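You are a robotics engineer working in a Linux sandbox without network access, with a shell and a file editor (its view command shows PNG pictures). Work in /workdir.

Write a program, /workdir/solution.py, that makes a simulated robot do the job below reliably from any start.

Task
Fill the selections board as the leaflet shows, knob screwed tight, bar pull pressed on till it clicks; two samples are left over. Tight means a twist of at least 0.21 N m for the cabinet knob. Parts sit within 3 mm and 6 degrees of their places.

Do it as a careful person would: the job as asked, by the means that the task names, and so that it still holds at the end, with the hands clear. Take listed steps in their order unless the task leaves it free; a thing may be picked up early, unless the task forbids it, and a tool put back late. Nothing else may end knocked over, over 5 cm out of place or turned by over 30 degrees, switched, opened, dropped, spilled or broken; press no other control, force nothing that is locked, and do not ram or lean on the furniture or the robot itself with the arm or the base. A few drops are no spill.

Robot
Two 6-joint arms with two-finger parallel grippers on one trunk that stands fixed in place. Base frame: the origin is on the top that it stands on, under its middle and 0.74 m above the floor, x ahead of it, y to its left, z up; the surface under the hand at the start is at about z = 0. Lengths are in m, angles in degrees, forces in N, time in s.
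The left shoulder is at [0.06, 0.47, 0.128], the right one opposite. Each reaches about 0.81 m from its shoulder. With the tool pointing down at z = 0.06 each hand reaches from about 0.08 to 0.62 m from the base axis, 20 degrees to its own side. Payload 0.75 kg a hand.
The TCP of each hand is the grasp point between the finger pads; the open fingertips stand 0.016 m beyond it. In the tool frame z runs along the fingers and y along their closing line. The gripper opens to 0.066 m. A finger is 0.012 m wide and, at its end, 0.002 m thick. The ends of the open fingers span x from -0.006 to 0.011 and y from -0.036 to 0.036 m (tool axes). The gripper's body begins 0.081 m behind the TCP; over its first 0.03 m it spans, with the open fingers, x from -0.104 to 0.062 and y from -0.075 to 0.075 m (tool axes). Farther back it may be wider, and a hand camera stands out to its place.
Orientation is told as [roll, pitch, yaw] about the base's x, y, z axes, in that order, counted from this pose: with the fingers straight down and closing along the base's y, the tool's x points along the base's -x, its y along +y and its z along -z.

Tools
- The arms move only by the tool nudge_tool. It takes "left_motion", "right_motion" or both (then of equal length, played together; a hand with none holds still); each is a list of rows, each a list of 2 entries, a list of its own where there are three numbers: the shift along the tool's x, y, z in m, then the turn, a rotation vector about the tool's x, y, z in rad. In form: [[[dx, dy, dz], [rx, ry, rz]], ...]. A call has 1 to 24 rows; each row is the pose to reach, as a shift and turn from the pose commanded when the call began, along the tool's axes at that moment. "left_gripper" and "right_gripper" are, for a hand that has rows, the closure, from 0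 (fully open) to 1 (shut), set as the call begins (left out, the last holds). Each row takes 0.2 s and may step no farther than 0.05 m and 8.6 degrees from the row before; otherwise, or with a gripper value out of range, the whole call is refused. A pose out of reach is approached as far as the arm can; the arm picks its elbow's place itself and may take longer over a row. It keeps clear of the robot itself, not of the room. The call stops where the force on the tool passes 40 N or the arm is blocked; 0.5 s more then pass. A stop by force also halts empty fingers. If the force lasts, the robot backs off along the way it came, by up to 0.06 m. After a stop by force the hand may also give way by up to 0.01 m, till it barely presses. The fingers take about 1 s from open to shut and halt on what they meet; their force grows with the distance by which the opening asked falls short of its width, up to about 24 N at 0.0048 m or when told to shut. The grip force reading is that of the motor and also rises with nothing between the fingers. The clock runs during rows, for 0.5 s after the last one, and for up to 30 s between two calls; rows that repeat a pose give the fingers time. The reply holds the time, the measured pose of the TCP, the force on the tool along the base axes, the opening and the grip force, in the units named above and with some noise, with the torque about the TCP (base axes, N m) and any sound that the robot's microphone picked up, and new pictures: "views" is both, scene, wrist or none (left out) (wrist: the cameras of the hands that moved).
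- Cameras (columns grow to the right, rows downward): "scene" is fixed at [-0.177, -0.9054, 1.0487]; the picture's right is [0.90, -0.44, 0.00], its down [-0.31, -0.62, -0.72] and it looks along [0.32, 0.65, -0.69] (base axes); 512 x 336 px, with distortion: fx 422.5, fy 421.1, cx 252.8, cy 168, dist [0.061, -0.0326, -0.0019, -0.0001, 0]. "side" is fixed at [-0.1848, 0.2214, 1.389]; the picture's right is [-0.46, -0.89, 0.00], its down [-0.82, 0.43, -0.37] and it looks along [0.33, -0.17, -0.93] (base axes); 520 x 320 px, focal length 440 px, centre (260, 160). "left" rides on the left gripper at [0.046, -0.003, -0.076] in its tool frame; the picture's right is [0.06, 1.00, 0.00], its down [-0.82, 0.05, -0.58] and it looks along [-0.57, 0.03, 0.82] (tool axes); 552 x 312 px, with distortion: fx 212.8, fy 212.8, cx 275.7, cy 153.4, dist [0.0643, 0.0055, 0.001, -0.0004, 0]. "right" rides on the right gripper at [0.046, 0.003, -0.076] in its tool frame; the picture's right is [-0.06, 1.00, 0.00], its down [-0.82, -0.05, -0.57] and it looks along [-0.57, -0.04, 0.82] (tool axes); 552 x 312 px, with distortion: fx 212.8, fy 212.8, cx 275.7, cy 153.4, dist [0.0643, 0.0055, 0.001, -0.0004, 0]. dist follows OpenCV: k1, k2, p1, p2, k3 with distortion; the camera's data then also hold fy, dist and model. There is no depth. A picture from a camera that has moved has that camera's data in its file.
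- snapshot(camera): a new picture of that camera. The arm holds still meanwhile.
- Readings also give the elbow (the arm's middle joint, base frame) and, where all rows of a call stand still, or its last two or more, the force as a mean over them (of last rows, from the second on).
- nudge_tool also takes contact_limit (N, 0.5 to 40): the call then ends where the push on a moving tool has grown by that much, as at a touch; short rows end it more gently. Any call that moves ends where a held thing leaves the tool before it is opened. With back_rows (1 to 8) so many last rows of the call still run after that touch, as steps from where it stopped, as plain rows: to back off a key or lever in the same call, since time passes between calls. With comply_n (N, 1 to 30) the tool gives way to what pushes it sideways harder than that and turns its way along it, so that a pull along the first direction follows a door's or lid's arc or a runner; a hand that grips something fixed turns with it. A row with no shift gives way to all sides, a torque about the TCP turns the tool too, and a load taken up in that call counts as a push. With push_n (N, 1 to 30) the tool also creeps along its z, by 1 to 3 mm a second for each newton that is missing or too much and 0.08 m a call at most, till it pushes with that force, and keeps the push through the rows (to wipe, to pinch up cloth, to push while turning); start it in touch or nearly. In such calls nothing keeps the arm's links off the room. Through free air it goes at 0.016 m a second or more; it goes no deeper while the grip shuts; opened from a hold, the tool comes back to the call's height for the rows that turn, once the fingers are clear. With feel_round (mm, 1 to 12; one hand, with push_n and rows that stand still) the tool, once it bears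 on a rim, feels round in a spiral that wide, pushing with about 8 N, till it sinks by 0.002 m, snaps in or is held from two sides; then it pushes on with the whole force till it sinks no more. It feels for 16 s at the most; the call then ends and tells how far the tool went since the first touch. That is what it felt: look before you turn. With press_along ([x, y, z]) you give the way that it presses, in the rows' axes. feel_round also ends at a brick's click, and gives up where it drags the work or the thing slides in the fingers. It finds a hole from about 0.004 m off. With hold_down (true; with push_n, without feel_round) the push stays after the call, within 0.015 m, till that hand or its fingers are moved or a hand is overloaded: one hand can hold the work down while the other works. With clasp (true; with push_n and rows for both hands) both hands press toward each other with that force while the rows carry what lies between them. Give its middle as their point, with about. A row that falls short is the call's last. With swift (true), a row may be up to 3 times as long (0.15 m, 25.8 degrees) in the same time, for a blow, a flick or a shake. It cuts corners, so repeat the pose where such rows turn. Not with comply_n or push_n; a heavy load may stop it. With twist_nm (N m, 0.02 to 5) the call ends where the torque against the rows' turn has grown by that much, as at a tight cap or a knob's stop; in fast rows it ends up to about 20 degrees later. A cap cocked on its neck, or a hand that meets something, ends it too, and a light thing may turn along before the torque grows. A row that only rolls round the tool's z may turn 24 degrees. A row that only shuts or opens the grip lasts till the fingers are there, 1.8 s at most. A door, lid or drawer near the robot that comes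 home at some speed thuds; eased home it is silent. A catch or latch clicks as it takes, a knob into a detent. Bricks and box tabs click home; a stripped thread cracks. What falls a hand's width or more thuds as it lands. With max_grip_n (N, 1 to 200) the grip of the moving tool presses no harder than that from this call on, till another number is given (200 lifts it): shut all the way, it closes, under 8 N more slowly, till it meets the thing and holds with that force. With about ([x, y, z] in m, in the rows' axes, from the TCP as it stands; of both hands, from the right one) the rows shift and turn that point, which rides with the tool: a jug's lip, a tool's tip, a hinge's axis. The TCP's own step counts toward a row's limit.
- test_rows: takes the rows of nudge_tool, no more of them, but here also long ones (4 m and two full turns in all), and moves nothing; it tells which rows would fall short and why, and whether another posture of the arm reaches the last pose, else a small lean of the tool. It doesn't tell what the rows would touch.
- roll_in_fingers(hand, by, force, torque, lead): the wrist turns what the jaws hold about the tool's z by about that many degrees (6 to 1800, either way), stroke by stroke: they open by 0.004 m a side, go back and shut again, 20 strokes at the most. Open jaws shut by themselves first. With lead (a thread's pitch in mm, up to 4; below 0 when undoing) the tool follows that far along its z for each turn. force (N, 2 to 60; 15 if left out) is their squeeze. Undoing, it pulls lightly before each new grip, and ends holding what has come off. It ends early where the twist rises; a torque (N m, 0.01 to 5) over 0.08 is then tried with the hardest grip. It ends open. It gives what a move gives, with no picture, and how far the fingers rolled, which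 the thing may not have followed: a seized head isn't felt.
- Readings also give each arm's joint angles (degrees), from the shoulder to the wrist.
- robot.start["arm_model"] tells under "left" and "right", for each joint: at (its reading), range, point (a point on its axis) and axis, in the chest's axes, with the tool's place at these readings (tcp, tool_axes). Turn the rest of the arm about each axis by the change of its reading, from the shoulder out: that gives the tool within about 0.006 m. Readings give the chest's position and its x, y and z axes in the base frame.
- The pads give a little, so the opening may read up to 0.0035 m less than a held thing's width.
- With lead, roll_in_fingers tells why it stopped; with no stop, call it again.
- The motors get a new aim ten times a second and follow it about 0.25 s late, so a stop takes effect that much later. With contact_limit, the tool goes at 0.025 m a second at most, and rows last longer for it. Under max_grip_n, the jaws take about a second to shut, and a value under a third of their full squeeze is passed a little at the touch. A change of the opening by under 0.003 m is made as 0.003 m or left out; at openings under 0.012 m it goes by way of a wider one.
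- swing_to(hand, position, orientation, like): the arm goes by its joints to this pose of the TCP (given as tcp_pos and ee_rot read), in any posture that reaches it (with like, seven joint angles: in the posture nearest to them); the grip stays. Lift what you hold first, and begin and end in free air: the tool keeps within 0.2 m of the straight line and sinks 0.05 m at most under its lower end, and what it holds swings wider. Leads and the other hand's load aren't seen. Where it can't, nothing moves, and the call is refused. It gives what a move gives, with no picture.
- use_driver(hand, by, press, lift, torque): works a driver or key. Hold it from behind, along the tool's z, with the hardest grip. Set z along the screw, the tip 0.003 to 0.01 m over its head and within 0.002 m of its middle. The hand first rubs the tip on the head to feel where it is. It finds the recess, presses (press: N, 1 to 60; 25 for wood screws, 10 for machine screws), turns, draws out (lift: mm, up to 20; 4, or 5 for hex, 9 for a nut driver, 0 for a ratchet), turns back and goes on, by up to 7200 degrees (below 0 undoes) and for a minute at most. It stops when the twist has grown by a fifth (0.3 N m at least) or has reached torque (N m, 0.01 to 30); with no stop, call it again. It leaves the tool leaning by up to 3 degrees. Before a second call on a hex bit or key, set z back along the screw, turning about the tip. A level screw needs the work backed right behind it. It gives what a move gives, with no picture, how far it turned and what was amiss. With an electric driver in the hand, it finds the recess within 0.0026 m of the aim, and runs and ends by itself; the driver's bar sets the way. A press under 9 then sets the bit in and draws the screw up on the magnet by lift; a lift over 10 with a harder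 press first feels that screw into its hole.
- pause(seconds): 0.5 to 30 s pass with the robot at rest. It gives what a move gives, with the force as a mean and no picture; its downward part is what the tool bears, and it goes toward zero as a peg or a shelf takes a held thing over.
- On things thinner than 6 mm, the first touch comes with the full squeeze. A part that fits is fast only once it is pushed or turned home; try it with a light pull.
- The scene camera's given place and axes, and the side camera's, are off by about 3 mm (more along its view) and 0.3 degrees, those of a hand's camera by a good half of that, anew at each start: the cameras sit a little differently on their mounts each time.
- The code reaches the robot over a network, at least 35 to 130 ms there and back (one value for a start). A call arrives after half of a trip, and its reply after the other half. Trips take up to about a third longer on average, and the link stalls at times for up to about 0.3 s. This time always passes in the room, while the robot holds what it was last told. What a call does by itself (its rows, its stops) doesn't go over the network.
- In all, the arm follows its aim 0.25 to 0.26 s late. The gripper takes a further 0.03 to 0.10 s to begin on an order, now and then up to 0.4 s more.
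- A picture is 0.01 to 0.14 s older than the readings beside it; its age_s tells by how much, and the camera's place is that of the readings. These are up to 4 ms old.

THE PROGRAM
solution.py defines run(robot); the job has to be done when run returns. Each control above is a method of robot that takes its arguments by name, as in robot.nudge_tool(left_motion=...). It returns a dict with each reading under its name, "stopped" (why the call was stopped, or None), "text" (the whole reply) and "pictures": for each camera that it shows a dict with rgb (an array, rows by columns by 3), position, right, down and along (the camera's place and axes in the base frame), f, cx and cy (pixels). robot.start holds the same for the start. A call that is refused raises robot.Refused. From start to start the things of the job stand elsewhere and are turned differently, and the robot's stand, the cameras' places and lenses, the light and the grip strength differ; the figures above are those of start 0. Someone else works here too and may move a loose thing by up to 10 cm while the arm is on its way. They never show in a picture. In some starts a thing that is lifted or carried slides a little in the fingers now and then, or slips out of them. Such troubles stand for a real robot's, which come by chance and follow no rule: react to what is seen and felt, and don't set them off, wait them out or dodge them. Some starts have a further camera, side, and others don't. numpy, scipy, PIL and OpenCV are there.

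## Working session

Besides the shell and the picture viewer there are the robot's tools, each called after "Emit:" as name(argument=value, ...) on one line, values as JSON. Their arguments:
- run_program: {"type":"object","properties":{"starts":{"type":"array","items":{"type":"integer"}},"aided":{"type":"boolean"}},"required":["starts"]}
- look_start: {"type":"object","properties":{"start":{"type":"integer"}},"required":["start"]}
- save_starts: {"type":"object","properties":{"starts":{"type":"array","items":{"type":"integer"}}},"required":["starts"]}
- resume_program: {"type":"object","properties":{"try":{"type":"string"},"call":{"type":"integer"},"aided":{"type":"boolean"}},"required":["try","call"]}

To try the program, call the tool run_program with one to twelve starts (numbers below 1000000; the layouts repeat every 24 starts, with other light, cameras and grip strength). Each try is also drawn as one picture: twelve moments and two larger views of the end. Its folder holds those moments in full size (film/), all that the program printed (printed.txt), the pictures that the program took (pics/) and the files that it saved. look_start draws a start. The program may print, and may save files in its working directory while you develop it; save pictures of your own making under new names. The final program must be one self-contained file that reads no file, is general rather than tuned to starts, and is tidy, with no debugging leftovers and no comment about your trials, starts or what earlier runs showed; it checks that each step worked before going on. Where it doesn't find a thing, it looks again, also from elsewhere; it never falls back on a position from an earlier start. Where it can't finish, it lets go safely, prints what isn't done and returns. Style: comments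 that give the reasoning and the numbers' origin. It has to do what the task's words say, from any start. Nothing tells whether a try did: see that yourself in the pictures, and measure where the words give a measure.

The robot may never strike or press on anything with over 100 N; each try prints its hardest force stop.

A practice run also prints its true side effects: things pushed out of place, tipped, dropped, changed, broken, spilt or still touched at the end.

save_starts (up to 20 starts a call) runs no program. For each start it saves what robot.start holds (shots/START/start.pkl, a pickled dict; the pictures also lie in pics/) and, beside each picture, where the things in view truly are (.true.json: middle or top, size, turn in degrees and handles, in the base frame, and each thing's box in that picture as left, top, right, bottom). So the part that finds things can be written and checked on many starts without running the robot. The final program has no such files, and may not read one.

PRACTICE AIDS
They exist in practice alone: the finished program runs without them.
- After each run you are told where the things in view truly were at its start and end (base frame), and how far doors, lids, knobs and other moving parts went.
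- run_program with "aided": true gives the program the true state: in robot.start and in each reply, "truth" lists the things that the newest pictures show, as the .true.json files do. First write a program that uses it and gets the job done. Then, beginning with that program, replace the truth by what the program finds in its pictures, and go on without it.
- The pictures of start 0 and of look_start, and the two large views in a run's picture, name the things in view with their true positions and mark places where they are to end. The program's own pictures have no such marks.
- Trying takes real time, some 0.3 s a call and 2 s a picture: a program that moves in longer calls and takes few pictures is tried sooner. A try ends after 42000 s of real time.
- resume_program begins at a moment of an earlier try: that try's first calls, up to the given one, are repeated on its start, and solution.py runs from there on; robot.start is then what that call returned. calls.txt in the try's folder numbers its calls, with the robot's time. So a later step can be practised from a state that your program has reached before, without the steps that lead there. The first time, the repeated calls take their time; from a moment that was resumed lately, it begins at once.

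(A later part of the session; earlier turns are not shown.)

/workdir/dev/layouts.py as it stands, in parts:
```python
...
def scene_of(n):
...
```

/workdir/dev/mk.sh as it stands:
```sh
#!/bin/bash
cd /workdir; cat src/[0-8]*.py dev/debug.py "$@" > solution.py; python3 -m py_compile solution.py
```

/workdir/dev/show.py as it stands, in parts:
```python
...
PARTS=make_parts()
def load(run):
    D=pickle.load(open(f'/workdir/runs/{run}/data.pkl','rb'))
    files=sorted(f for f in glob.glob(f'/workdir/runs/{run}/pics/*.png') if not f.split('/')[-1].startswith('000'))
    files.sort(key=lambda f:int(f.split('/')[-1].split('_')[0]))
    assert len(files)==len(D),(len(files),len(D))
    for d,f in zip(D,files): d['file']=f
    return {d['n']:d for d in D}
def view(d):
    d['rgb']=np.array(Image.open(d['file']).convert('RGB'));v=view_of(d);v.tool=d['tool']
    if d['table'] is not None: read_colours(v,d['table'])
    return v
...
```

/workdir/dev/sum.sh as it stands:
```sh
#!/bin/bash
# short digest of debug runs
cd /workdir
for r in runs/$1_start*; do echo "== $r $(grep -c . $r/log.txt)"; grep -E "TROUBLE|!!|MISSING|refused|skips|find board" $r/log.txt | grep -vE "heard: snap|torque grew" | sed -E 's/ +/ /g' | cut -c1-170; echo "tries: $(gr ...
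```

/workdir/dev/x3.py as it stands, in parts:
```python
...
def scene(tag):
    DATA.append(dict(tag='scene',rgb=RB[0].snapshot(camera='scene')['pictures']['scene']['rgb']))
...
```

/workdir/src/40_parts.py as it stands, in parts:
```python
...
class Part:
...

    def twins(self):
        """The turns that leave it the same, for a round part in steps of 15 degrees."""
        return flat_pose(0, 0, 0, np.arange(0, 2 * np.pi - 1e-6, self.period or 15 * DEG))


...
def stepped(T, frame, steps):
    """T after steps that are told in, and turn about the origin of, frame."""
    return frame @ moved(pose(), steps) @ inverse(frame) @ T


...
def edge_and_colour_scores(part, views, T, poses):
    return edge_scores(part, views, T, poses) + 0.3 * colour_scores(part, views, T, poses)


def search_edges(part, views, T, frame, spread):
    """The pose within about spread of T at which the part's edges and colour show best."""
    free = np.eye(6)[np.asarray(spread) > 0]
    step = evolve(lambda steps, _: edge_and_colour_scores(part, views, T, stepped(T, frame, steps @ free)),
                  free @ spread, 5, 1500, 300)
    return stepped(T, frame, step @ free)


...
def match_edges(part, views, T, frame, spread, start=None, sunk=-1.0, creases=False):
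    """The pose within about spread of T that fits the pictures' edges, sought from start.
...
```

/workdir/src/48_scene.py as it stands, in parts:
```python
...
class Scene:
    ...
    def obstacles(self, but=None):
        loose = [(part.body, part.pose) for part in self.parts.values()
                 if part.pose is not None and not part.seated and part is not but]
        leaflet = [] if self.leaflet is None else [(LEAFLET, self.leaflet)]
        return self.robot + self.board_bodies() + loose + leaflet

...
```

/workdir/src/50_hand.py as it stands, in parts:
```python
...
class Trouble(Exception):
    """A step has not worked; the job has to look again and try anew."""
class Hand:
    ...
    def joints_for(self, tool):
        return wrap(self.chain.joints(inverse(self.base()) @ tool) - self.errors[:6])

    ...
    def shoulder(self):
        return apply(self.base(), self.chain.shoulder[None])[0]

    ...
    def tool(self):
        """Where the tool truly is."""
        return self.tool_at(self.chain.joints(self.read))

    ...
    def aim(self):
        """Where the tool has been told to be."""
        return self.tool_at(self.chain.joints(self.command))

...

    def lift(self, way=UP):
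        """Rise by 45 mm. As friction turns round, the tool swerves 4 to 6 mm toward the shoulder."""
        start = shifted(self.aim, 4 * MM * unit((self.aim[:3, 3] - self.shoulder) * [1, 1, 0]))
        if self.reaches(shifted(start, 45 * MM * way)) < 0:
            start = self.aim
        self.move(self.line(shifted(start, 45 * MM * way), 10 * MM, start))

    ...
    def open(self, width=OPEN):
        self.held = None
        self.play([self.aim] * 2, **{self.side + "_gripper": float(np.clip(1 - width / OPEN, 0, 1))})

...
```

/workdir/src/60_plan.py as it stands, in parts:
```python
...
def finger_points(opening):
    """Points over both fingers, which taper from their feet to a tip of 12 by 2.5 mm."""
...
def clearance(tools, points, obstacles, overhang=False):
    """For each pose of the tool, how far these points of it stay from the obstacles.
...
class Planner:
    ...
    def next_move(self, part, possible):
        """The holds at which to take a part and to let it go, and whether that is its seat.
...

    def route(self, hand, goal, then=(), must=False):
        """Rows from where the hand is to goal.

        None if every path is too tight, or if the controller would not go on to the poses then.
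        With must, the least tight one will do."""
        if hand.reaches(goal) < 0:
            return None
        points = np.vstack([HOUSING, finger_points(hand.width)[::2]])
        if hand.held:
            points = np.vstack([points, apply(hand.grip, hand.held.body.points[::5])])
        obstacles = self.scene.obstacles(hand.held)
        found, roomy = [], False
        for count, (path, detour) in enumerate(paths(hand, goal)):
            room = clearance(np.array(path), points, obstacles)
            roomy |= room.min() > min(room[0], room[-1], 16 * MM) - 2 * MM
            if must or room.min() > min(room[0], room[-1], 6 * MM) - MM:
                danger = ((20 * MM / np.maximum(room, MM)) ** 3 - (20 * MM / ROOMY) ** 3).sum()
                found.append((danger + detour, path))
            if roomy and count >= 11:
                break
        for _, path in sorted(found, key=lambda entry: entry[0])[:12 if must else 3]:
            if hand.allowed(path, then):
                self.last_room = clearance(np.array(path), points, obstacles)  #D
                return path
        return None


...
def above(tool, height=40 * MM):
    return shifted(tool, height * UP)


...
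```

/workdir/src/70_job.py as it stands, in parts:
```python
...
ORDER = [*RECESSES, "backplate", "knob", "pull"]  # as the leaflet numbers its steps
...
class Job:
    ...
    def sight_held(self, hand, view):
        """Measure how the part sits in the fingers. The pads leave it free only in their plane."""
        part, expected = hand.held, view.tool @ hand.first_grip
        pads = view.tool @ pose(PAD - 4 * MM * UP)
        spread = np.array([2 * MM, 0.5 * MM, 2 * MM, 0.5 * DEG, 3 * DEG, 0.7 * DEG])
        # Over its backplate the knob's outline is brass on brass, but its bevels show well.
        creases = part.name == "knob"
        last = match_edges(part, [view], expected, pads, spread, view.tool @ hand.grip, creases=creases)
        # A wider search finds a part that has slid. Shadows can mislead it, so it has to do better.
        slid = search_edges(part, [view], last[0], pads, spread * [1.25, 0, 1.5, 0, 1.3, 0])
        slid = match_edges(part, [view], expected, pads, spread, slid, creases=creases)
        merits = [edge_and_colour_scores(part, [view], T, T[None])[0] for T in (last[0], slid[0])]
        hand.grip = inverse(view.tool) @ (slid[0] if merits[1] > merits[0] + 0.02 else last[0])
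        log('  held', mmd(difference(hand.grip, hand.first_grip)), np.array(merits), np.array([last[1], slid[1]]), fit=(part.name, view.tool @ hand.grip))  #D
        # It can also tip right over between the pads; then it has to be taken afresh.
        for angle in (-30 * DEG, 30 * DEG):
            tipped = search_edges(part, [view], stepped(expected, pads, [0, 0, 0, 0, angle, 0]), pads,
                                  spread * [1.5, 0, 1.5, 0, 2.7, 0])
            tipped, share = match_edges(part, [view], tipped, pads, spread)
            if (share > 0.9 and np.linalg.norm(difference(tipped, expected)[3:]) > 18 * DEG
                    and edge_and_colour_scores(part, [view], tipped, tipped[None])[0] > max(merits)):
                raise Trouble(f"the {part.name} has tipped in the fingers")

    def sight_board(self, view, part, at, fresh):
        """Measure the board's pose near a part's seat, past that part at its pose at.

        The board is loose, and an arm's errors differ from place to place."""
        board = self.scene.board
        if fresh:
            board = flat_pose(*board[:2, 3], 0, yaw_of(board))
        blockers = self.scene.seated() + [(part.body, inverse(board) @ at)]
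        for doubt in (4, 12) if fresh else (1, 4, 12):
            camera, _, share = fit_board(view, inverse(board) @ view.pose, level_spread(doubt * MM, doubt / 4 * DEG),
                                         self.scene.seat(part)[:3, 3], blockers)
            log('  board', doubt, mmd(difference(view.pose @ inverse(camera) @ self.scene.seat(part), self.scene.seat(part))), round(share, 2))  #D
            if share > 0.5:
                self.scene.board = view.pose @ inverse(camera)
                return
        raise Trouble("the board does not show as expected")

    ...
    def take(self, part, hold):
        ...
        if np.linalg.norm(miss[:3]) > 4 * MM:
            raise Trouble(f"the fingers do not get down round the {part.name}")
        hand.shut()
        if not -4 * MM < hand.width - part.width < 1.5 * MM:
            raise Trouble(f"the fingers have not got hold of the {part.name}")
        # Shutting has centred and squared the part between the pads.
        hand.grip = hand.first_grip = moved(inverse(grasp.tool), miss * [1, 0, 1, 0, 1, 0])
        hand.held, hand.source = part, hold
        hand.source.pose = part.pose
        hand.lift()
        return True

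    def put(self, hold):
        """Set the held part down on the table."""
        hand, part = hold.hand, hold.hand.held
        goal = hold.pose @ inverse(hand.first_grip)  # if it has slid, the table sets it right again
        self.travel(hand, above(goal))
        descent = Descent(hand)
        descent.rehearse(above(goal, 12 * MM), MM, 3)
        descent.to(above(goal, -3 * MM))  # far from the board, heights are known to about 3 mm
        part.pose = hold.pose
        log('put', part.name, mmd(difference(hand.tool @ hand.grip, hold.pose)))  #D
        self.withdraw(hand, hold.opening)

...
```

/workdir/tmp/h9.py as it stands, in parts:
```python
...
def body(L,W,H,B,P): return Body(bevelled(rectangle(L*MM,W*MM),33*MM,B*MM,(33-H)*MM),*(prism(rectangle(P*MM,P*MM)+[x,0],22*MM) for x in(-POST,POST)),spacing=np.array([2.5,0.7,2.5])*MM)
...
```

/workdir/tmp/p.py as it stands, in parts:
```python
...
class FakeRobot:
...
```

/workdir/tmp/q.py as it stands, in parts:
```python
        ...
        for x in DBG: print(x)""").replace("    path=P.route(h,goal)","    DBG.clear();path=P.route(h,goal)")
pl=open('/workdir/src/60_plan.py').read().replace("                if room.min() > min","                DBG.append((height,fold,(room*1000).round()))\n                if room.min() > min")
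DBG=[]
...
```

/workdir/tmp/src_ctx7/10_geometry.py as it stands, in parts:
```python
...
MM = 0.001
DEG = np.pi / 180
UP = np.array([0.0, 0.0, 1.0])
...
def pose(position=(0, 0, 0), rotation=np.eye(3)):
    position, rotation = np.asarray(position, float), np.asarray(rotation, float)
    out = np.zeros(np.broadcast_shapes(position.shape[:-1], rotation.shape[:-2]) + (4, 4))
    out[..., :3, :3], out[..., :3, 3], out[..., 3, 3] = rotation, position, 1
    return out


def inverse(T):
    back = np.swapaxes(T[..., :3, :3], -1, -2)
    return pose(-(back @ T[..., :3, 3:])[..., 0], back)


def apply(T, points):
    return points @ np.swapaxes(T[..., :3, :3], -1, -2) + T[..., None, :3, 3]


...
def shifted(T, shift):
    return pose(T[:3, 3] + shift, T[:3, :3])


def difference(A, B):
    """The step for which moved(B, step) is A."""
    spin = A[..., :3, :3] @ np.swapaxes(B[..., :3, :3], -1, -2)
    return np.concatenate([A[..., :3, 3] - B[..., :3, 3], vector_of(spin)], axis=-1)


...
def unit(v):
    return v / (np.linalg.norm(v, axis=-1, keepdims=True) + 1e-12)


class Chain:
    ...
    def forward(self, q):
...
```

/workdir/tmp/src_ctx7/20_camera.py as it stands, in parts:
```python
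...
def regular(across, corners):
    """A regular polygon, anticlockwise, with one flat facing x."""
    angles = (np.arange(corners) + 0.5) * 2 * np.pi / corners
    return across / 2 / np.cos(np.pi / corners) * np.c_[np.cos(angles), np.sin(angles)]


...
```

View /workdir/tmp/a.png

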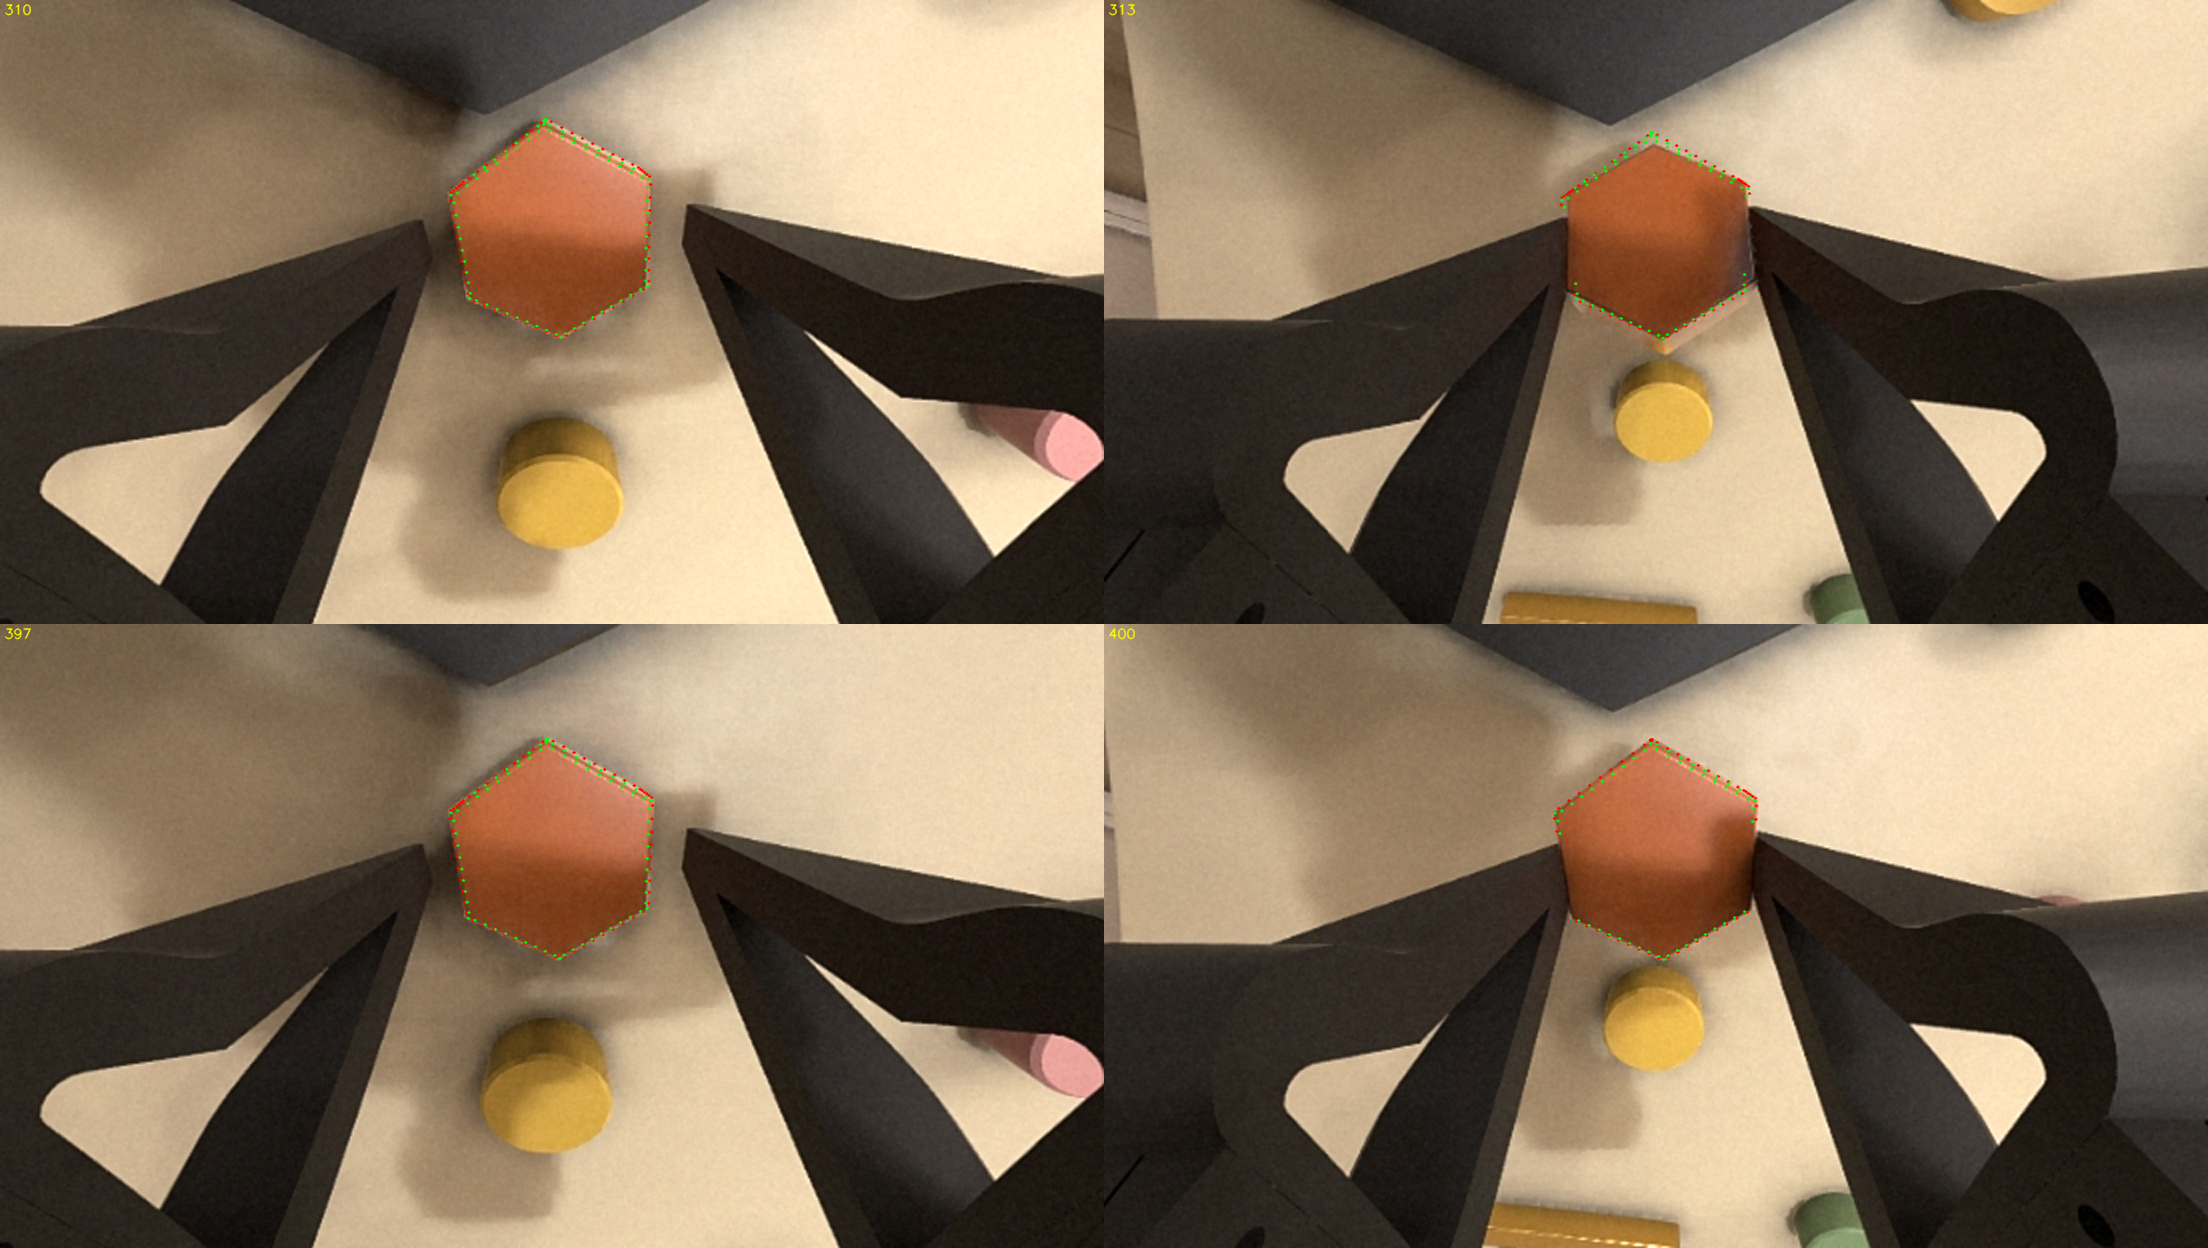

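```bash
cd /workdir && python3 - <<'E'
def sub(p,a,b,n=1):
    s=open(p).read();assert s.count(a)==n,(p,a,s.count(a));open(p,'w').write(s.replace(a,b))
P='src/70_job.py'
s=open(P).read()
a=s.index("        # It can also tip right over between the pads");b=s.index("    def sight_board(")
s=s[:a]+'''        if max(last[1], slid[1]) > 0.8:
            return
        # With so much of its outline unexplained, it may have tipped right over between the pads.
        for angle in (-30 * DEG, 30 * DEG):
            tipped = search_edges(part, [view], stepped(expected, pads, [0, 0, 0, 0, angle, 0]), pads,
                                  spread * [1.5, 0, 1.5, 0, 2.7, 0])
            tipped, share = match_edges(part, [view], tipped, pads, spread)
            if (share > 0.9 and np.linalg.norm(difference(tipped, expected)[3:]) > 18 * DEG
                    and edge_and_colour_scores(part, [view], tipped, tipped[None])[0] > max(merits)):
                hand.grip = inverse(view.tool) @ tipped
                raise Trouble(f"the {part.name} has tipped in the fingers")

'''+s[b:]
open(P,'w').write(s)
sub(P,'''        goal = hold.pose @ inverse(hand.first_grip)  # if it has slid, the table sets it right again
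''','''        # A part that has slid or tipped is set on its lowest corner, from where it settles by itself.
        goal = hold.pose @ inverse(hand.first_grip)
        goal = above(goal, part.lowest(hold.pose) - part.lowest(goal @ hand.grip))
''')
sub(P,'''        hand.source.pose = part.pose
        hand.lift()
''','''        hand.source.pose = part.pose
        log('way out', self.planner.way_out(hand) * 1000)  #D
        hand.lift(aside=self.planner.way_out(hand))
''')
sub('src/40_parts.py','''    def twins(self):''','''    def lowest(self, T):
        return apply(T, self.body.corners)[:, 2].min()

    def twins(self):''')
sub('src/50_hand.py','''    def lift(self, way=UP):
        """Rise by 45 mm. As friction turns round, the tool swerves 4 to 6 mm toward the shoulder."""
        start = shifted(self.aim, 4 * MM * unit((self.aim[:3, 3] - self.shoulder) * [1, 1, 0]))
''','''    def lift(self, way=UP, aside=0.0):
        """Rise by 45 mm. As friction turns round, the tool swerves 4 to 6 mm toward the shoulder."""
        start = shifted(self.aim, aside + 4 * MM * unit((self.aim[:3, 3] - self.shoulder) * [1, 1, 0]))
''')
sub('src/60_plan.py','''    def route(self, hand,''','''    def way_out(self, hand):
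        """The level step, if one is needed, that keeps a part from catching on a neighbour as it rises."""
        steps = np.c_[np.vstack([[0, 0], regular(13 * MM, 12)]), np.zeros(13)]
        points = np.vstack([finger_points(hand.width), apply(hand.grip, hand.held.body.points)])
        tools = pose(hand.tool[:3, 3] + steps + 5 * MM * UP, hand.tool[:3, :3])
        room = clearance(tools, points, self.scene.obstacles(hand.held), True)
        return steps[room.argmax()] * (room.max() > room[0] + 2 * MM)

    def route(self, hand,''')
E
cat > tmp/h4.py <<'E'
exec(open('/workdir/dev/show.py').read().split("if __name__")[0])
import re
def mmd(d): return d
class H: pass
def log(*a,**k): pass
for run in sys.argv[1:]:
    D=load(run);out=[];tested=0
    for l in open(f'/workdir/runs/{run}/log.txt'):
        w=l.split()
        if len(w)>2 and w[1]=='held':
            a=[np.array(x.split(),float) for x in re.findall(r'\[([^\]]*)\]',l)]
            if a[2].max()>0.83: continue
            d=D[int(w[0])];h=H();h.first_grip,h.grip,h.held=d['first_grip'],d['grip'],PARTS[d['held']];tested+=1
            try: Job.sight_held(None,h,view(d))
            except Trouble as t: out.append(f"{w[0]}:{d['held']}")
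    print(run,tested,*out,flush=True)
E
R=($(ls runs | grep -E '^02[4678]_')); (python3 tmp/h4.py ${R[@]:0:11} > tmp/o1.txt & python3 tmp/h4.py ${R[@]:11} > tmp/o2.txt; wait); cat tmp/o1.txt tmp/o2.txt | cut -c1-200
cat > tmp/w.py <<'E'
exec(open('/workdir/tmp/p.py').read().split("import os")[0])
for n in range(24):
    S,B,st,T=scene_of(n);rb=FakeRobot(st);H=[Hand(rb,s) for s in('left','right')]
    for h in H: h.base_guess=pose(-B)
    P=Planner(S,H);out=[]
    for name in ORDER:
        p=S.parts[name]
        for leg in range(4):
            a,b,final=P.next_move(p,lambda h:True);h=a.hand;h.held=p;h.width=p.width;h.grip=inverse(a.grasp.tool);h.read=h.chain.forward(h.joints_for(a.tool))
            s=P.way_out(h);h.held=None
            if s.any(): out.append(f"{name}{(s[:2]*1000).round()} out{s@unit((a.tool[:3,3]-h.shoulder)*[1,1,0])*1000:.0f}")
            p.pose=b.pose
            if final: break
        p.seated=True
    print(n,*out,flush=True)
E
python3 tmp/w.py
```

```text
024_start12 0
024_start2 2
024_start5 2
024_start9 2
026_start10 14
026_start11 0
026_start3 12
026_start4 20
026_start6 11
026_start8 19
027_start24 37 391:orange 395:orange 398:orange 400:orange 402:orange 404:orange 410:orange 412:orange 414:orange 416:orange 418:orange 424:orange 429:orange 431:orange 433:orange 435:orange 442:orang
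027_start25 12
027_start26 7
027_start29 6
027_start35 8
027_start38 12
028_start39 8
028_start41 15
028_start42 10 313:orange
028_start48 14
028_start50 7
028_start59 4
0 orange[7. 2.] out7
1 teal[2. 7.] out7
2
3
4
5
6
7
8
9
10
11
12
13
14
15 pull[5. 5.] out7
16
17 orange[7. 2.] out-1
18 orange[5. 5.] out6 backplate[2. 7.] out7
19
20 walnut[2. 7.] out-2
21
22 orange[7. 2.] out6
23 blue[ 6. -2.] out6
```

```bash
cd /workdir; grep "plan oak" runs/028_start59/log.txt; dev/mk.sh; rm -f runs/02[0-6]_*/ck_*.bin; df -h /workdir | tail -1
```

```text
124 plan oak left 2.8 lean 20 20 open [64. 64.] True [ 48. -13. 149. -23.  54. 134.  62.  17. 106. -26.  46.  75.]
/dev/vda        252G  4.3G   77G   6% /
```

Emit:
run_program(starts=[66,46,47,49,44,43], aided=false)

```text
start 66: the program ran to its end; ended at 1536 s after 848 calls; force stops 0; side effects: none; picture: runs/029_start66/film.png
truly, at the start (base frame, m): oak flooring sample middle [0.374, 0.464, 0.01], turned -14.0 degrees; walnut flooring sample middle [0.289, 0.282, 0.01], turned -93.0 degrees; marble counter sample middle [0.035, 0.277, 0.01], turned -70.0 degrees; granite counter sample middle [0.072, 0.16, 0.01], turned -12.0 degrees; teal hexagon tile middle [0.44, -0.249, 0.009], turned -100.0 degrees; orange hexagon tile middle [0.18, -0.405, 0.009], turned -94.0 degrees; green paint puck middle [0.333, -0.24, 0.009], turned 58.0 degrees; blue paint puck middle [0.099, -0.224, 0.009], turned -99.0 degrees; yellow paint puck middle [0.254, -0.374, 0.009], turned -48.0 degrees; knob backplate middle [0.085, -0.343, 0.005], turned 40.0 degrees; cabinet knob middle [0.023, -0.199, 0.015], turned -71.0 degrees; bar pull middle [0.399, -0.352, 0.007], turned -166.0 degrees; selections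 board middle [0.255, 0.04, 0.023], turned -90.0 degrees; selections leaflet middle [0.512, 0.077, 0.133], turned -95.0 degrees; pink paint puck middle [0.172, -0.26, 0.009], turned -90.0 degrees; ash flooring sample middle [0.31, 0.35, 0.01], turned -90.0 degrees
truly, at the end (base frame, m): oak flooring sample middle [0.295, 0.175, 0.022], turned -90.0 degrees; walnut flooring sample middle [0.295, 0.108, 0.022], turned 90.0 degrees; marble counter sample middle [0.327, 0.04, 0.022], turned -90.0 degrees; granite counter sample middle [0.263, 0.04, 0.022], turned 0.0 degrees; teal hexagon tile middle [0.187, 0.175, 0.021], turned 150.0 degrees; orange hexagon tile middle [0.187, 0.108, 0.021], turned 90.0 degrees; green paint puck middle [0.187, 0.029, 0.021], turned 148.0 degrees; blue paint puck middle [0.187, -0.032, 0.021], turned -130.0 degrees; yellow paint puck middle [0.187, -0.091, 0.021], turned 56.0 degrees; knob backplate middle [0.295, -0.056, 0.03], turned 42.0 degrees; cabinet knob middle [0.295, -0.055, 0.05], turned -22.0 degrees; bar pull middle [0.295, -0.106, 0.047], turned -90.0 degrees; ash flooring sample middle [0.31, 0.35, 0.01], turned -90.0 degrees; pink paint puck middle [0.172, -0.26, 0.009], turned -90.0 degrees; selections leaflet middle [0.512, 0.077, 0.133], turned -95.0 degrees
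oak: the oak is not where it was
The board is filled.
calls 848 t 1536.1

start 46: the program ran to its end; ended at 918 s after 699 calls; force stops 0; side effects: none; picture: runs/029_start46/film.png
truly, at the start (base frame, m): oak flooring sample middle [0.491, 0.298, 0.01], turned 87.0 degrees; walnut flooring sample middle [0.436, 0.162, 0.01], turned -95.0 degrees; marble counter sample middle [0.176, 0.356, 0.01], turned -96.0 degrees; granite counter sample middle [0.138, 0.143, 0.01], turned -27.0 degrees; teal hexagon tile middle [0.473, -0.086, 0.009], turned -179.0 degrees; orange hexagon tile middle [0.187, -0.484, 0.009], turned -25.0 degrees; green paint puck middle [0.033, -0.336, 0.009], turned -162.0 degrees; blue paint puck middle [0.326, -0.539, 0.009], turned 149.0 degrees; yellow paint puck middle [0.331, -0.439, 0.009], turned -130.0 degrees; knob backplate middle [0.444, -0.332, 0.005], turned 144.0 degrees; cabinet knob middle [0.115, -0.274, 0.015], turned -133.0 degrees; bar pull middle [0.421, -0.461, 0.007], turned 170.0 degrees; selections board middle [0.305, -0.06, 0.023], turned -90.0 degrees; ash flooring sample middle [0.36, 0.25, 0.01], turned -90.0 degrees; selections leaflet middle [0.621, -0.023, 0.133], turned -90.0 degrees; pink paint puck middle [0.222, -0.36, 0.009], turned -90.0 degrees
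truly, at the end (base frame, m): oak flooring sample middle [0.345, 0.075, 0.022], turned 90.0 degrees; walnut flooring sample middle [0.345, 0.008, 0.022], turned -90.0 degrees; marble counter sample middle [0.377, -0.06, 0.022], turned 0.0 degrees; granite counter sample middle [0.313, -0.06, 0.022], turned 90.0 degrees; teal hexagon tile middle [0.237, 0.075, 0.021], turned -150.0 degrees; orange hexagon tile middle [0.187, -0.484, 0.009], turned -25.0 degrees; green paint puck middle [0.033, -0.336, 0.009], turned -162.0 degrees; blue paint puck middle [0.326, -0.539, 0.009], turned 149.0 degrees; yellow paint puck middle [0.331, -0.439, 0.009], turned -130.0 degrees; knob backplate middle [0.444, -0.332, 0.005], turned 144.0 degrees; cabinet knob middle [0.115, -0.274, 0.015], turned -133.0 degrees; bar pull middle [0.421, -0.461, 0.007], turned 170.0 degrees; pink paint puck middle [0.222, -0.36, 0.009], turned -90.0 degrees; ash flooring sample middle [0.36, 0.25, 0.01], turned -90.0 degrees; porch column middle [0.428, 0.745, 0.024], turned -90.0 degrees; porch column middle [0.472, 0.745, 0.024], turned -90.0 degrees
orange: the right arm was stopped: it fell short
orange: no hand can take the orange from where it is to its place
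orange: no hand can take the orange from where it is to its place
orange: no hand can take the orange from where it is to its place
orange: no hand can take the orange from where it is to its place
orange: no hand can take the orange from where it is to its place
Giving up: the orange could not be fitted, and the later steps have to wait for it
Not done: orange, green, blue, yellow, backplate, knob, pull
calls 699 t 917.6

start 47: the program ran to its end; ended at 1438 s after 826 calls; force stops 0; side effects: none; picture: runs/029_start47/film.png
truly, at the start (base frame, m): oak flooring sample middle [0.255, 0.405, 0.01], turned -104.0 degrees; walnut flooring sample middle [0.402, 0.228, 0.01], turned -79.0 degrees; marble counter sample middle [0.236, 0.309, 0.01], turned -85.0 degrees; granite counter sample middle [0.232, 0.244, 0.01], turned 2.0 degrees; teal hexagon tile middle [0.528, -0.331, 0.009], turned -75.0 degrees; orange hexagon tile middle [0.111, -0.08, 0.009], turned -154.0 degrees; green paint puck middle [0.016, -0.307, 0.009], turned 135.0 degrees; yellow paint puck middle [0.371, -0.237, 0.009], turned -87.0 degrees; knob backplate middle [0.336, -0.404, 0.005], turned 179.0 degrees; cabinet knob middle [0.163, -0.265, 0.015], turned -15.0 degrees; bar pull middle [0.386, -0.324, 0.007], turned -118.0 degrees; selections board middle [0.305, -0.01, 0.023], turned -90.0 degrees; pink paint puck middle [0.222, -0.31, 0.009], turned -90.0 degrees; selections leaflet middle [0.585, -0.012, 0.133], turned -92.0 degrees; ash flooring sample middle [0.36, 0.3, 0.01], turned -90.0 degrees
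truly, at the end (base frame, m): oak flooring sample middle [0.345, 0.125, 0.022], turned -90.0 degrees; walnut flooring sample middle [0.345, 0.058, 0.022], turned -90.0 degrees; marble counter sample middle [0.377, -0.011, 0.022], turned 90.0 degrees; granite counter sample middle [0.313, -0.011, 0.022], turned 90.0 degrees; teal hexagon tile middle [0.237, 0.125, 0.021], turned -90.0 degrees; orange hexagon tile middle [0.237, 0.058, 0.021], turned 150.0 degrees; green paint puck middle [0.237, -0.022, 0.021], turned 31.0 degrees; blue paint puck middle [0.237, -0.082, 0.021], turned -72.0 degrees; yellow paint puck middle [0.237, -0.141, 0.021], turned -12.0 degrees; knob backplate middle [0.344, -0.106, 0.03], turned -106.0 degrees; cabinet knob middle [0.345, -0.105, 0.05], turned 67.0 degrees; bar pull middle [0.345, -0.156, 0.047], turned 90.0 degrees; ash flooring sample middle [0.36, 0.3, 0.01], turned -90.0 degrees; pink paint puck middle [0.222, -0.31, 0.009], turned -90.0 degrees; porch column middle [0.428, 0.795, 0.024], turned -90.0 degrees
teal: the teal is not where it was
The board is filled.
calls 826 t 1437.5

start 49: the program ran to its end; ended at 1367 s after 731 calls; force stops 0; side effects: none; picture: runs/029_start49/film.png
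truly, at the start (base frame, m): oak flooring sample middle [0.286, 0.391, 0.01], turned -102.0 degrees; walnut flooring sample middle [0.254, 0.169, 0.01], turned -73.0 degrees; marble counter sample middle [0.094, 0.326, 0.01], turned -19.0 degrees; granite counter sample middle [0.1, 0.228, 0.01], turned 3.0 degrees; teal hexagon tile middle [0.101, -0.34, 0.009], turned 1.0 degrees; orange hexagon tile middle [0.043, -0.108, 0.009], turned -94.0 degrees; green paint puck middle [0.259, -0.281, 0.009], turned -125.0 degrees; blue paint puck middle [0.231, -0.498, 0.009], turned -92.0 degrees; yellow paint puck middle [0.538, -0.368, 0.009], turned 132.0 degrees; knob backplate middle [0.231, -0.569, 0.005], turned 161.0 degrees; cabinet knob middle [0.393, -0.301, 0.015], turned 91.0 degrees; bar pull middle [0.33, -0.397, 0.007], turned -66.0 degrees; selections leaflet middle [0.501, -0.002, 0.133], turned -85.0 degrees; selections board middle [0.255, -0.06, 0.023], turned -90.0 degrees; ash flooring sample middle [0.31, 0.25, 0.01], turned -90.0 degrees; pink paint puck middle [0.172, -0.36, 0.009], turned -90.0 degrees
truly, at the end (base frame, m): oak flooring sample middle [0.295, 0.075, 0.022], turned -90.0 degrees; walnut flooring sample middle [0.295, 0.008, 0.022], turned 90.0 degrees; marble counter sample middle [0.327, -0.06, 0.022], turned 180.0 degrees; granite counter sample middle [0.263, -0.061, 0.022], turned -90.0 degrees; teal hexagon tile middle [0.187, 0.075, 0.021], turned 150.0 degrees; orange hexagon tile middle [0.187, 0.008, 0.021], turned -91.0 degrees; green paint puck middle [0.187, -0.072, 0.021], turned -49.0 degrees; blue paint puck middle [0.187, -0.132, 0.021], turned 43.0 degrees; yellow paint puck middle [0.187, -0.191,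 0.021], turned -107.0 degrees; knob backplate middle [0.295, -0.156, 0.03], turned -78.0 degrees; cabinet knob middle [0.295, -0.155, 0.05], turned -83.0 degrees; bar pull middle [0.295, -0.206, 0.047], turned -90.0 degrees; pink paint puck middle [0.172, -0.36, 0.009], turned -90.0 degrees; ash flooring sample middle [0.31, 0.25, 0.01], turned -90.0 degrees; selections board middle [0.255, -0.06, 0.023], turned -90.0 degrees
The board is filled.
calls 731 t 1366.9

start 44: the program ran to its end; ended at 1616 s after 871 calls; force stops 0; side effects: none; picture: runs/029_start44/film.png
truly, at the start (base frame, m): oak flooring sample middle [0.267, 0.384, 0.01], turned -73.0 degrees; walnut flooring sample middle [0.4, 0.207, 0.01], turned -87.0 degrees; marble counter sample middle [0.258, 0.25, 0.01], turned -86.0 degrees; granite counter sample middle [0.031, 0.174, 0.01], turned 51.0 degrees; teal hexagon tile middle [0.07, -0.113, 0.009], turned -24.0 degrees; orange hexagon tile middle [0.05, -0.313, 0.009], turned 118.0 degrees; green paint puck middle [0.171, -0.238, 0.009], turned 89.0 degrees; blue paint puck middle [0.086, -0.21, 0.009], turned -71.0 degrees; yellow paint puck middle [0.453, -0.367, 0.009], turned 135.0 degrees; knob backplate middle [0.455, -0.119, 0.005], turned -27.0 degrees; cabinet knob middle [0.41, -0.282, 0.015], turned -158.0 degrees; bar pull middle [0.245, -0.434, 0.007], turned 101.0 degrees; selections board middle [0.305, -0.01, 0.023], turned -90.0 degrees; selections leaflet middle [0.611, -0.095, 0.133], turned -94.0 degrees; ash flooring sample middle [0.36, 0.3, 0.01], turned -90.0 degrees; pink paint puck middle [0.222, -0.31, 0.009], turned -90.0 degrees
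truly, at the end (base frame, m): oak flooring sample middle [0.345, 0.125, 0.022], turned -90.0 degrees; walnut flooring sample middle [0.345, 0.058, 0.022], turned 90.0 degrees; marble counter sample middle [0.377, -0.01, 0.022], turned 0.0 degrees; granite counter sample middle [0.313, -0.01, 0.022], turned 90.0 degrees; teal hexagon tile middle [0.237, 0.125, 0.021], turned 149.0 degrees; orange hexagon tile middle [0.237, 0.059, 0.021], turned -150.0 degrees; green paint puck middle [0.237, -0.022, 0.021], turned 29.0 degrees; blue paint puck middle [0.237, -0.082, 0.021], turned -116.0 degrees; yellow paint puck middle [0.237, -0.141, 0.021], turned -45.0 degrees; knob backplate middle [0.345, -0.105, 0.03], turned -133.0 degrees; cabinet knob middle [0.345, -0.105, 0.05], turned -92.0 degrees; bar pull middle [0.345, -0.156, 0.047], turned -90.0 degrees; ash flooring sample middle [0.36, 0.3, 0.01], turned -90.0 degrees; pink paint puck middle [0.222, -0.31, 0.009], turned -90.0 degrees; porch column middle [0.428, 0.795, 0.024], turned -90.0 degrees; selections leaflet middle [0.611, -0.095, 0.133], turned -94.0 degrees
teal: the teal has slipped out of the fingers
The board is filled.
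calls 871 t 1616.2

start 43: the program ran to its end; ended at 1452 s after 761 calls; force stops 0; side effects: none; picture: runs/029_start43/film.png
truly, at the start (base frame, m): oak flooring sample middle [0.284, 0.41, 0.01], turned -63.0 degrees; walnut flooring sample middle [0.402, 0.232, 0.01], turned -84.0 degrees; marble counter sample middle [0.075, 0.137, 0.01], turned -18.0 degrees; granite counter sample middle [0.239, 0.208, 0.01], turned -7.0 degrees; teal hexagon tile middle [0.383, -0.458, 0.009], turned 115.0 degrees; orange hexagon tile middle [0.053, -0.108, 0.009], turned -155.0 degrees; green paint puck middle [0.424, -0.267, 0.009], turned 53.0 degrees; blue paint puck middle [0.314, -0.233, 0.009], turned -74.0 degrees; yellow paint puck middle [0.384, -0.353, 0.009], turned -99.0 degrees; knob backplate middle [0.45, -0.043, 0.005], turned -80.0 degrees; cabinet knob middle [0.218, -0.513, 0.015], turned -170.0 degrees; bar pull middle [0.306, -0.432, 0.007], turned -178.0 degrees; selections board middle [0.305, -0.01, 0.023], turned -90.0 degrees; ash flooring sample middle [0.36, 0.3, 0.01], turned -90.0 degrees; selections leaflet middle [0.602, -0.032, 0.133], turned -85.0 degrees; pink paint puck middle [0.222, -0.31, 0.009], turned -90.0 degrees
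truly, at the end (base frame, m): oak flooring sample middle [0.345, 0.125, 0.022], turned -90.0 degrees; walnut flooring sample middle [0.345, 0.058, 0.022], turned -90.0 degrees; marble counter sample middle [0.377, -0.01, 0.022], turned 90.0 degrees; granite counter sample middle [0.313, -0.01, 0.022], turned 90.0 degrees; teal hexagon tile middle [0.237, 0.125, 0.021], turned -90.0 degrees; orange hexagon tile middle [0.237, 0.059, 0.021], turned 90.0 degrees; green paint puck middle [0.236, -0.022, 0.021], turned 38.0 degrees; blue paint puck middle [0.237, -0.081, 0.021], turned -104.0 degrees; yellow paint puck middle [0.237, -0.141, 0.021], turned 6.0 degrees; knob backplate middle [0.344, -0.106, 0.03], turned -168.0 degrees; cabinet knob middle [0.345, -0.105, 0.05], turned -20.0 degrees; bar pull middle [0.345, -0.156, 0.047], turned -90.0 degrees; ash flooring sample middle [0.36, 0.3, 0.01], turned -90.0 degrees; pink paint puck middle [0.222, -0.31, 0.009], turned -90.0 degrees
The board is filled.
calls 761 t 1451.8
```

```bash
cd /workdir; dev/sum.sh 029 | grep -v refused | cut -c1-190; grep -E "orange" runs/029_start46/log.txt | grep -v survey | cut -c1-160 | head -24; awk '$1>=290 && $1<=312' runs/029_start46/moves.txt | cut -c1-420
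```

```text
== runs/029_start43 551
tries: oak1 waln1 marb1 gran1 teal1 oran1 gree1 blue1 yell1 back1 knob1 pull1  takes: 14
twist n 23 0.34 0.34]
== runs/029_start44 634
272 !! nudge_tool ['stopped in row 5 (left hand): the held thing left the tool; the commanded pose is now the measured one']
272 TROUBLE the teal has slipped out of the fingers 
281 find board [-0. -0.1 0. 0.1 0. -0. ] 0.9717868338557993
tries: oak1 waln1 marb1 gran1 teal1 oran1 gree1 blue1 yell1 back1 knob2 pull1  takes: 14
twist n 14 0.36 0.35]
== runs/029_start46 252
336 !! nudge_tool ["right hand out of reach, approached as far as the arm can: row 5 (row 5: the arm would meet the robot's body; short by 0.007 m and 1.0 degrees)"]
336 TROUBLE the right arm was stopped: it fell short 
338 !! swing_to ["stopped (right hand): the arm was blocked (hand on the robot's body); the commanded pose is now the measured one"]
344 find board [ 0.2 0.2 -0.1 0. -0. -0.1] 0.8968609865470852
409 TROUBLE no hand can take the orange from where it is to its place 
418 find board [ 0.2 -0.7 0.1 0. 0. 0. ] 0.8546255506607929
483 TROUBLE no hand can take the orange from where it is to its place 
489 find board [-0.3 0.2 -0. 0. 0. -0. ] 0.8666666666666667
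554 TROUBLE no hand can take the orange from where it is to its place 
560 find board [ 0.1 0.2 0. 0. 0. -0. ] 0.8893805309734514
625 TROUBLE no hand can take the orange from where it is to its place 
631 find board [ 0.2 0.1 -0.1 0. 0. 0. ] 0.8789237668161435
696 TROUBLE no hand can take the orange from where it is to its place 
tries: oak2 waln2 marb1 gran1 teal1  takes: 10
== runs/029_start47 545
257 TROUBLE the teal is not where it was 
265 find board [ 0.9 -0. 0.3 0. 0. 0. ] 0.8888888888888888
tries: oak1 waln1 marb1 gran1 teal1 oran1 gree1 blue1 yell1 back1 knob1 pull1  takes: 13
twist n 27 0.37 0.37]
== runs/029_start49 541
tries: oak1 waln1 marb1 gran2 teal1 oran1 gree1 blue1 yell1 back1 knob1 pull1  takes: 13
twist n 17 0.4 ]
== runs/029_start66 587
105 TROUBLE the oak is not where it was 
113 find board [ 0.3 -0.1 0. 0.1 -0. 0. ] 0.9932659932659933
tries: oak1 waln1 marb1 gran1 teal1 oran1 gree1 blue1 yell1 back1 knob1 pull1  takes: 15
twist n 16 0.4 0.37]
329 plan orange right 6.2 lean -30 -30 open [50. 60.] True [-15.  -3. 143.   6.  69.   7.  56.  37.  76.  32.  71.  75.]
335 loose orange [-0.   0.  -0.8  0.  -0.  -1.2] 1.62
406 refused orange 0 12 4
409 refused orange 0 10 4
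409 TROUBLE no hand can take the orange from where it is to its place 
480 refused orange 0 12 4
483 refused orange 0 10 4
483 TROUBLE no hand can take the orange from where it is to its place 
551 refused orange 0 12 4
554 refused orange 0 10 4
554 TROUBLE no hand can take the orange from where it is to its place 
622 refused orange 0 12 4
625 refused orange 0 10 4
625 TROUBLE no hand can take the orange from where it is to its place 
693 refused orange 0 12 4
696 refused orange 0 10 4
696 TROUBLE no hand can take the orange from where it is to its place 
290 429.0 nudge r 2 {'right_gripper': 0.091} [0.3343, -0.4175, 0.2492] [-1.0, -1.0, -1.0] 0.06 []
292 434.2 nudge r 23 {} [0.4727, -0.1595, 0.1207] [-11.1, -9.4, -1.6] 0.06 []
293 436.2 nudge r 7 {} [0.4679, -0.0909, 0.0674] [-5.0, -5.3, 1.3] 0.06 []
294 439.9 nudge r 16 {} [0.4698, -0.0894, 0.0488] [2.7, 3.0, 4.9] 0.06 []
296 444.0 nudge r 17 {} [0.468, -0.0882, 0.0418] [1.9, 2.4, 4.4] 0.06 []
297 447.8 nudge r 16 {} [0.4671, -0.0876, 0.027] [0.9, 0.5, 4.3] 0.06 []
299 449.5 nudge r 3 {'max_grip_n': 200, 'right_gripper': 1.0} [0.4677, -0.0876, 0.0257] [7.8, 8.4, 8.4] 0.0409 []
300 451.1 nudge r 5 {} [0.4678, -0.0878, 0.052] [-2.3, -2.5, -5.7] 0.0409 []
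303 455.3 nudge r 17 {} [0.2355, 0.068, 0.068] [1.6, 6.9, 3.9] 0.0409 []
305 459.3 nudge r 16 {} [0.2347, 0.0675, 0.0524] [0.8, 3.1, 4.1] 0.0409 []
306 463.2 nudge r 17 {} [0.2342, 0.0696, 0.0459] [0.0, 1.9, 5.0] 0.0409 []
308 467.4 nudge r 17 {} [0.2333, 0.067, 0.045] [0.5, 3.8, 3.9] 0.0409 []
310 471.5 nudge r 17 {} [0.2329, 0.0683, 0.0477] [0.7, 2.7, 4.1] 0.0409 []
312 475.7 nudge r 17 {} [0.2339, 0.068, 0.0423] [0.4, 3.0, 3.1] 0.0409 []
```

```bash
cd /workdir && awk '$1>=326 && $1<=341 || $1>=404 && $1<=409' runs/029_start46/moves.txt | cut -c1-520; grep -hE "plan orange|take orange|refused orange" runs/*_start22/log.txt | cut -c1-200; grep -h "^ *[0-9]* survey" runs/029_start46/log.txt | head -2 | cut -c1-420; python3 dev/show.py 029_start46 335
```

```text
326 489.7 nudge r 8 {} [0.2776, 0.0253, 0.079] [5.7, 16.2, 0.5] 0.0598 []
330 491.6 nudge r 2 {'right_gripper': 0.242} [0.2772, 0.0249, 0.0767] [6.8, 17.3, 0.6] 0.0499 []
332 496.9 nudge r 23 {} [0.3397, -0.3926, 0.1094] [10.9, 3.0, -1.5] 0.0499 []
333 500.5 nudge r 15 {} [0.2002, -0.4846, 0.0693] [1.5, -0.9, 4.5] 0.0499 []
334 504.2 nudge r 16 {} [0.2015, -0.4826, 0.0466] [1.0, -0.7, 5.1] 0.0499 []
336 505.9 nudge r 17 {} [0.1932, -0.4898, 0.0834] [0.4, 0.5, -6.4] 0.0499 ["right hand out of reach, approached as far as the arm can: row 5 (row 5: the arm would meet the robot's body; short by 0.007 m and 1.0 degrees)"]
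337 507.9 nudge r 2 {'right_gripper': 0.062} [0.1939, -0.4897, 0.0831] [0.9, 1.7, -2.3] 0.0619 []
338 508.6 swing r 0 {'hand': 'right', 'position': [0.19320000000000034, -0.4898000000000001, 0.10340000000000014], 'orientation': [1.0000000000000124, 31.399999999999956, -25.59999999999999], 'like': [-16.764851235997835, -14.730308549292246, 0.0, 136.82198522021008, 5.582257852491981, 88.87821715740665, 7.459538916609914]} [0.1939, -0.4898, 0.0831] [0.2, 0.5, 0.9] 0.0619 ["stopped (right hand): the arm was blocked (hand on the robot's body); the commanded pose is now the measured one"]
339 509.9 nudge r 4 {} [0.1922, -0.4888, 0.1095] [0.2, -0.1, -7.4] 0.0619 []
341 512.8 nudge r 11 {} [0.3348, -0.416, 0.246] [-7.6, -2.2, -7.1] 0.0619 []
404 test_rows ["right hand would fall short: row 20, 21 (row 20: the arm would meet the robot's body; short by 0.017 m and 0.0 degrees; another posture of the arm reaches the last pose)"]
405 test_rows ["right hand would fall short: row 21 (row 21: the arm would meet the robot's body; short by 0.045 m and 0.0 degrees; another posture of the arm reaches the last pose)"]
406 test_rows ["right hand would fall short: row 20, 21, 22, 23, 24 (row 20: the arm would meet the robot's body; short by 0.027 m and 0.0 degrees; another posture of the arm reaches the last pose)"]
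407 test_rows ["right hand would fall short: row 20, 21 (row 20: the arm would meet the robot's body; short by 0.004 m and 0.0 degrees; no clear posture reaches the last pose from here; it does with the tool turned by [-13.0, 6.0, 5.0] degrees about the base axes)"]
408 test_rows ["right hand would fall short: row 20, 21, 24 (row 20: the arm would meet the robot's body; short by 0.005 m and 0.0 degrees; no clear posture reaches the last pose from here; it does with the tool turned by [-13.0, 6.0, 5.0] degrees about the base axe"]
409 test_rows ["right hand would fall short: row 19, 20, 21, 22, 23, 24 (row 19: the arm would meet the robot's body; short by 0.006 m and 0.0 degrees; no clear posture reaches the last pose from here; it does with the tool turned by [-13.0, 6.0, 5.0] degrees about "]
93 survey [222.9  34.1   0.3] oak:[186. 358.  -1.]1.9 walnut:[131. 223.  -0.]1.9 ash:[ 55. 311.   2.]1.5 marble:[-129.  416.    2.]1.6 granite:[-167.  203.   -1.]1.5 teal:[168. -26.   0.]2.0 orange:[-117. -424.    0.]1.8 green:[-272. -277.    0.]2.0 blue:[  21. -478.    0.]2.0 yellow:[  26. -379.   -0.]1.9 pink:[ -83. -300.    1.]1.9 backplate:[ 138. -272.    1.]2.0 knob:[-190. -215.    1.]1.8 pull:[ 132. -404.    7.
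403 survey [222.4  36.    0. ] ash:[ 55. 310.   1.]1.6 orange:[-117. -424.   -0.]1.9 green:[-273. -276.   -0.]1.9 blue:[  21. -478.   -1.]2.0 yellow:[  26. -379.    0.]1.9 pink:[ -83. -300.   -1.]1.8 backplate:[ 139. -272.    0.]2.0 knob:[-190. -215.    0.]1.8 pull:[ 133. -404.    6.]1.9
```

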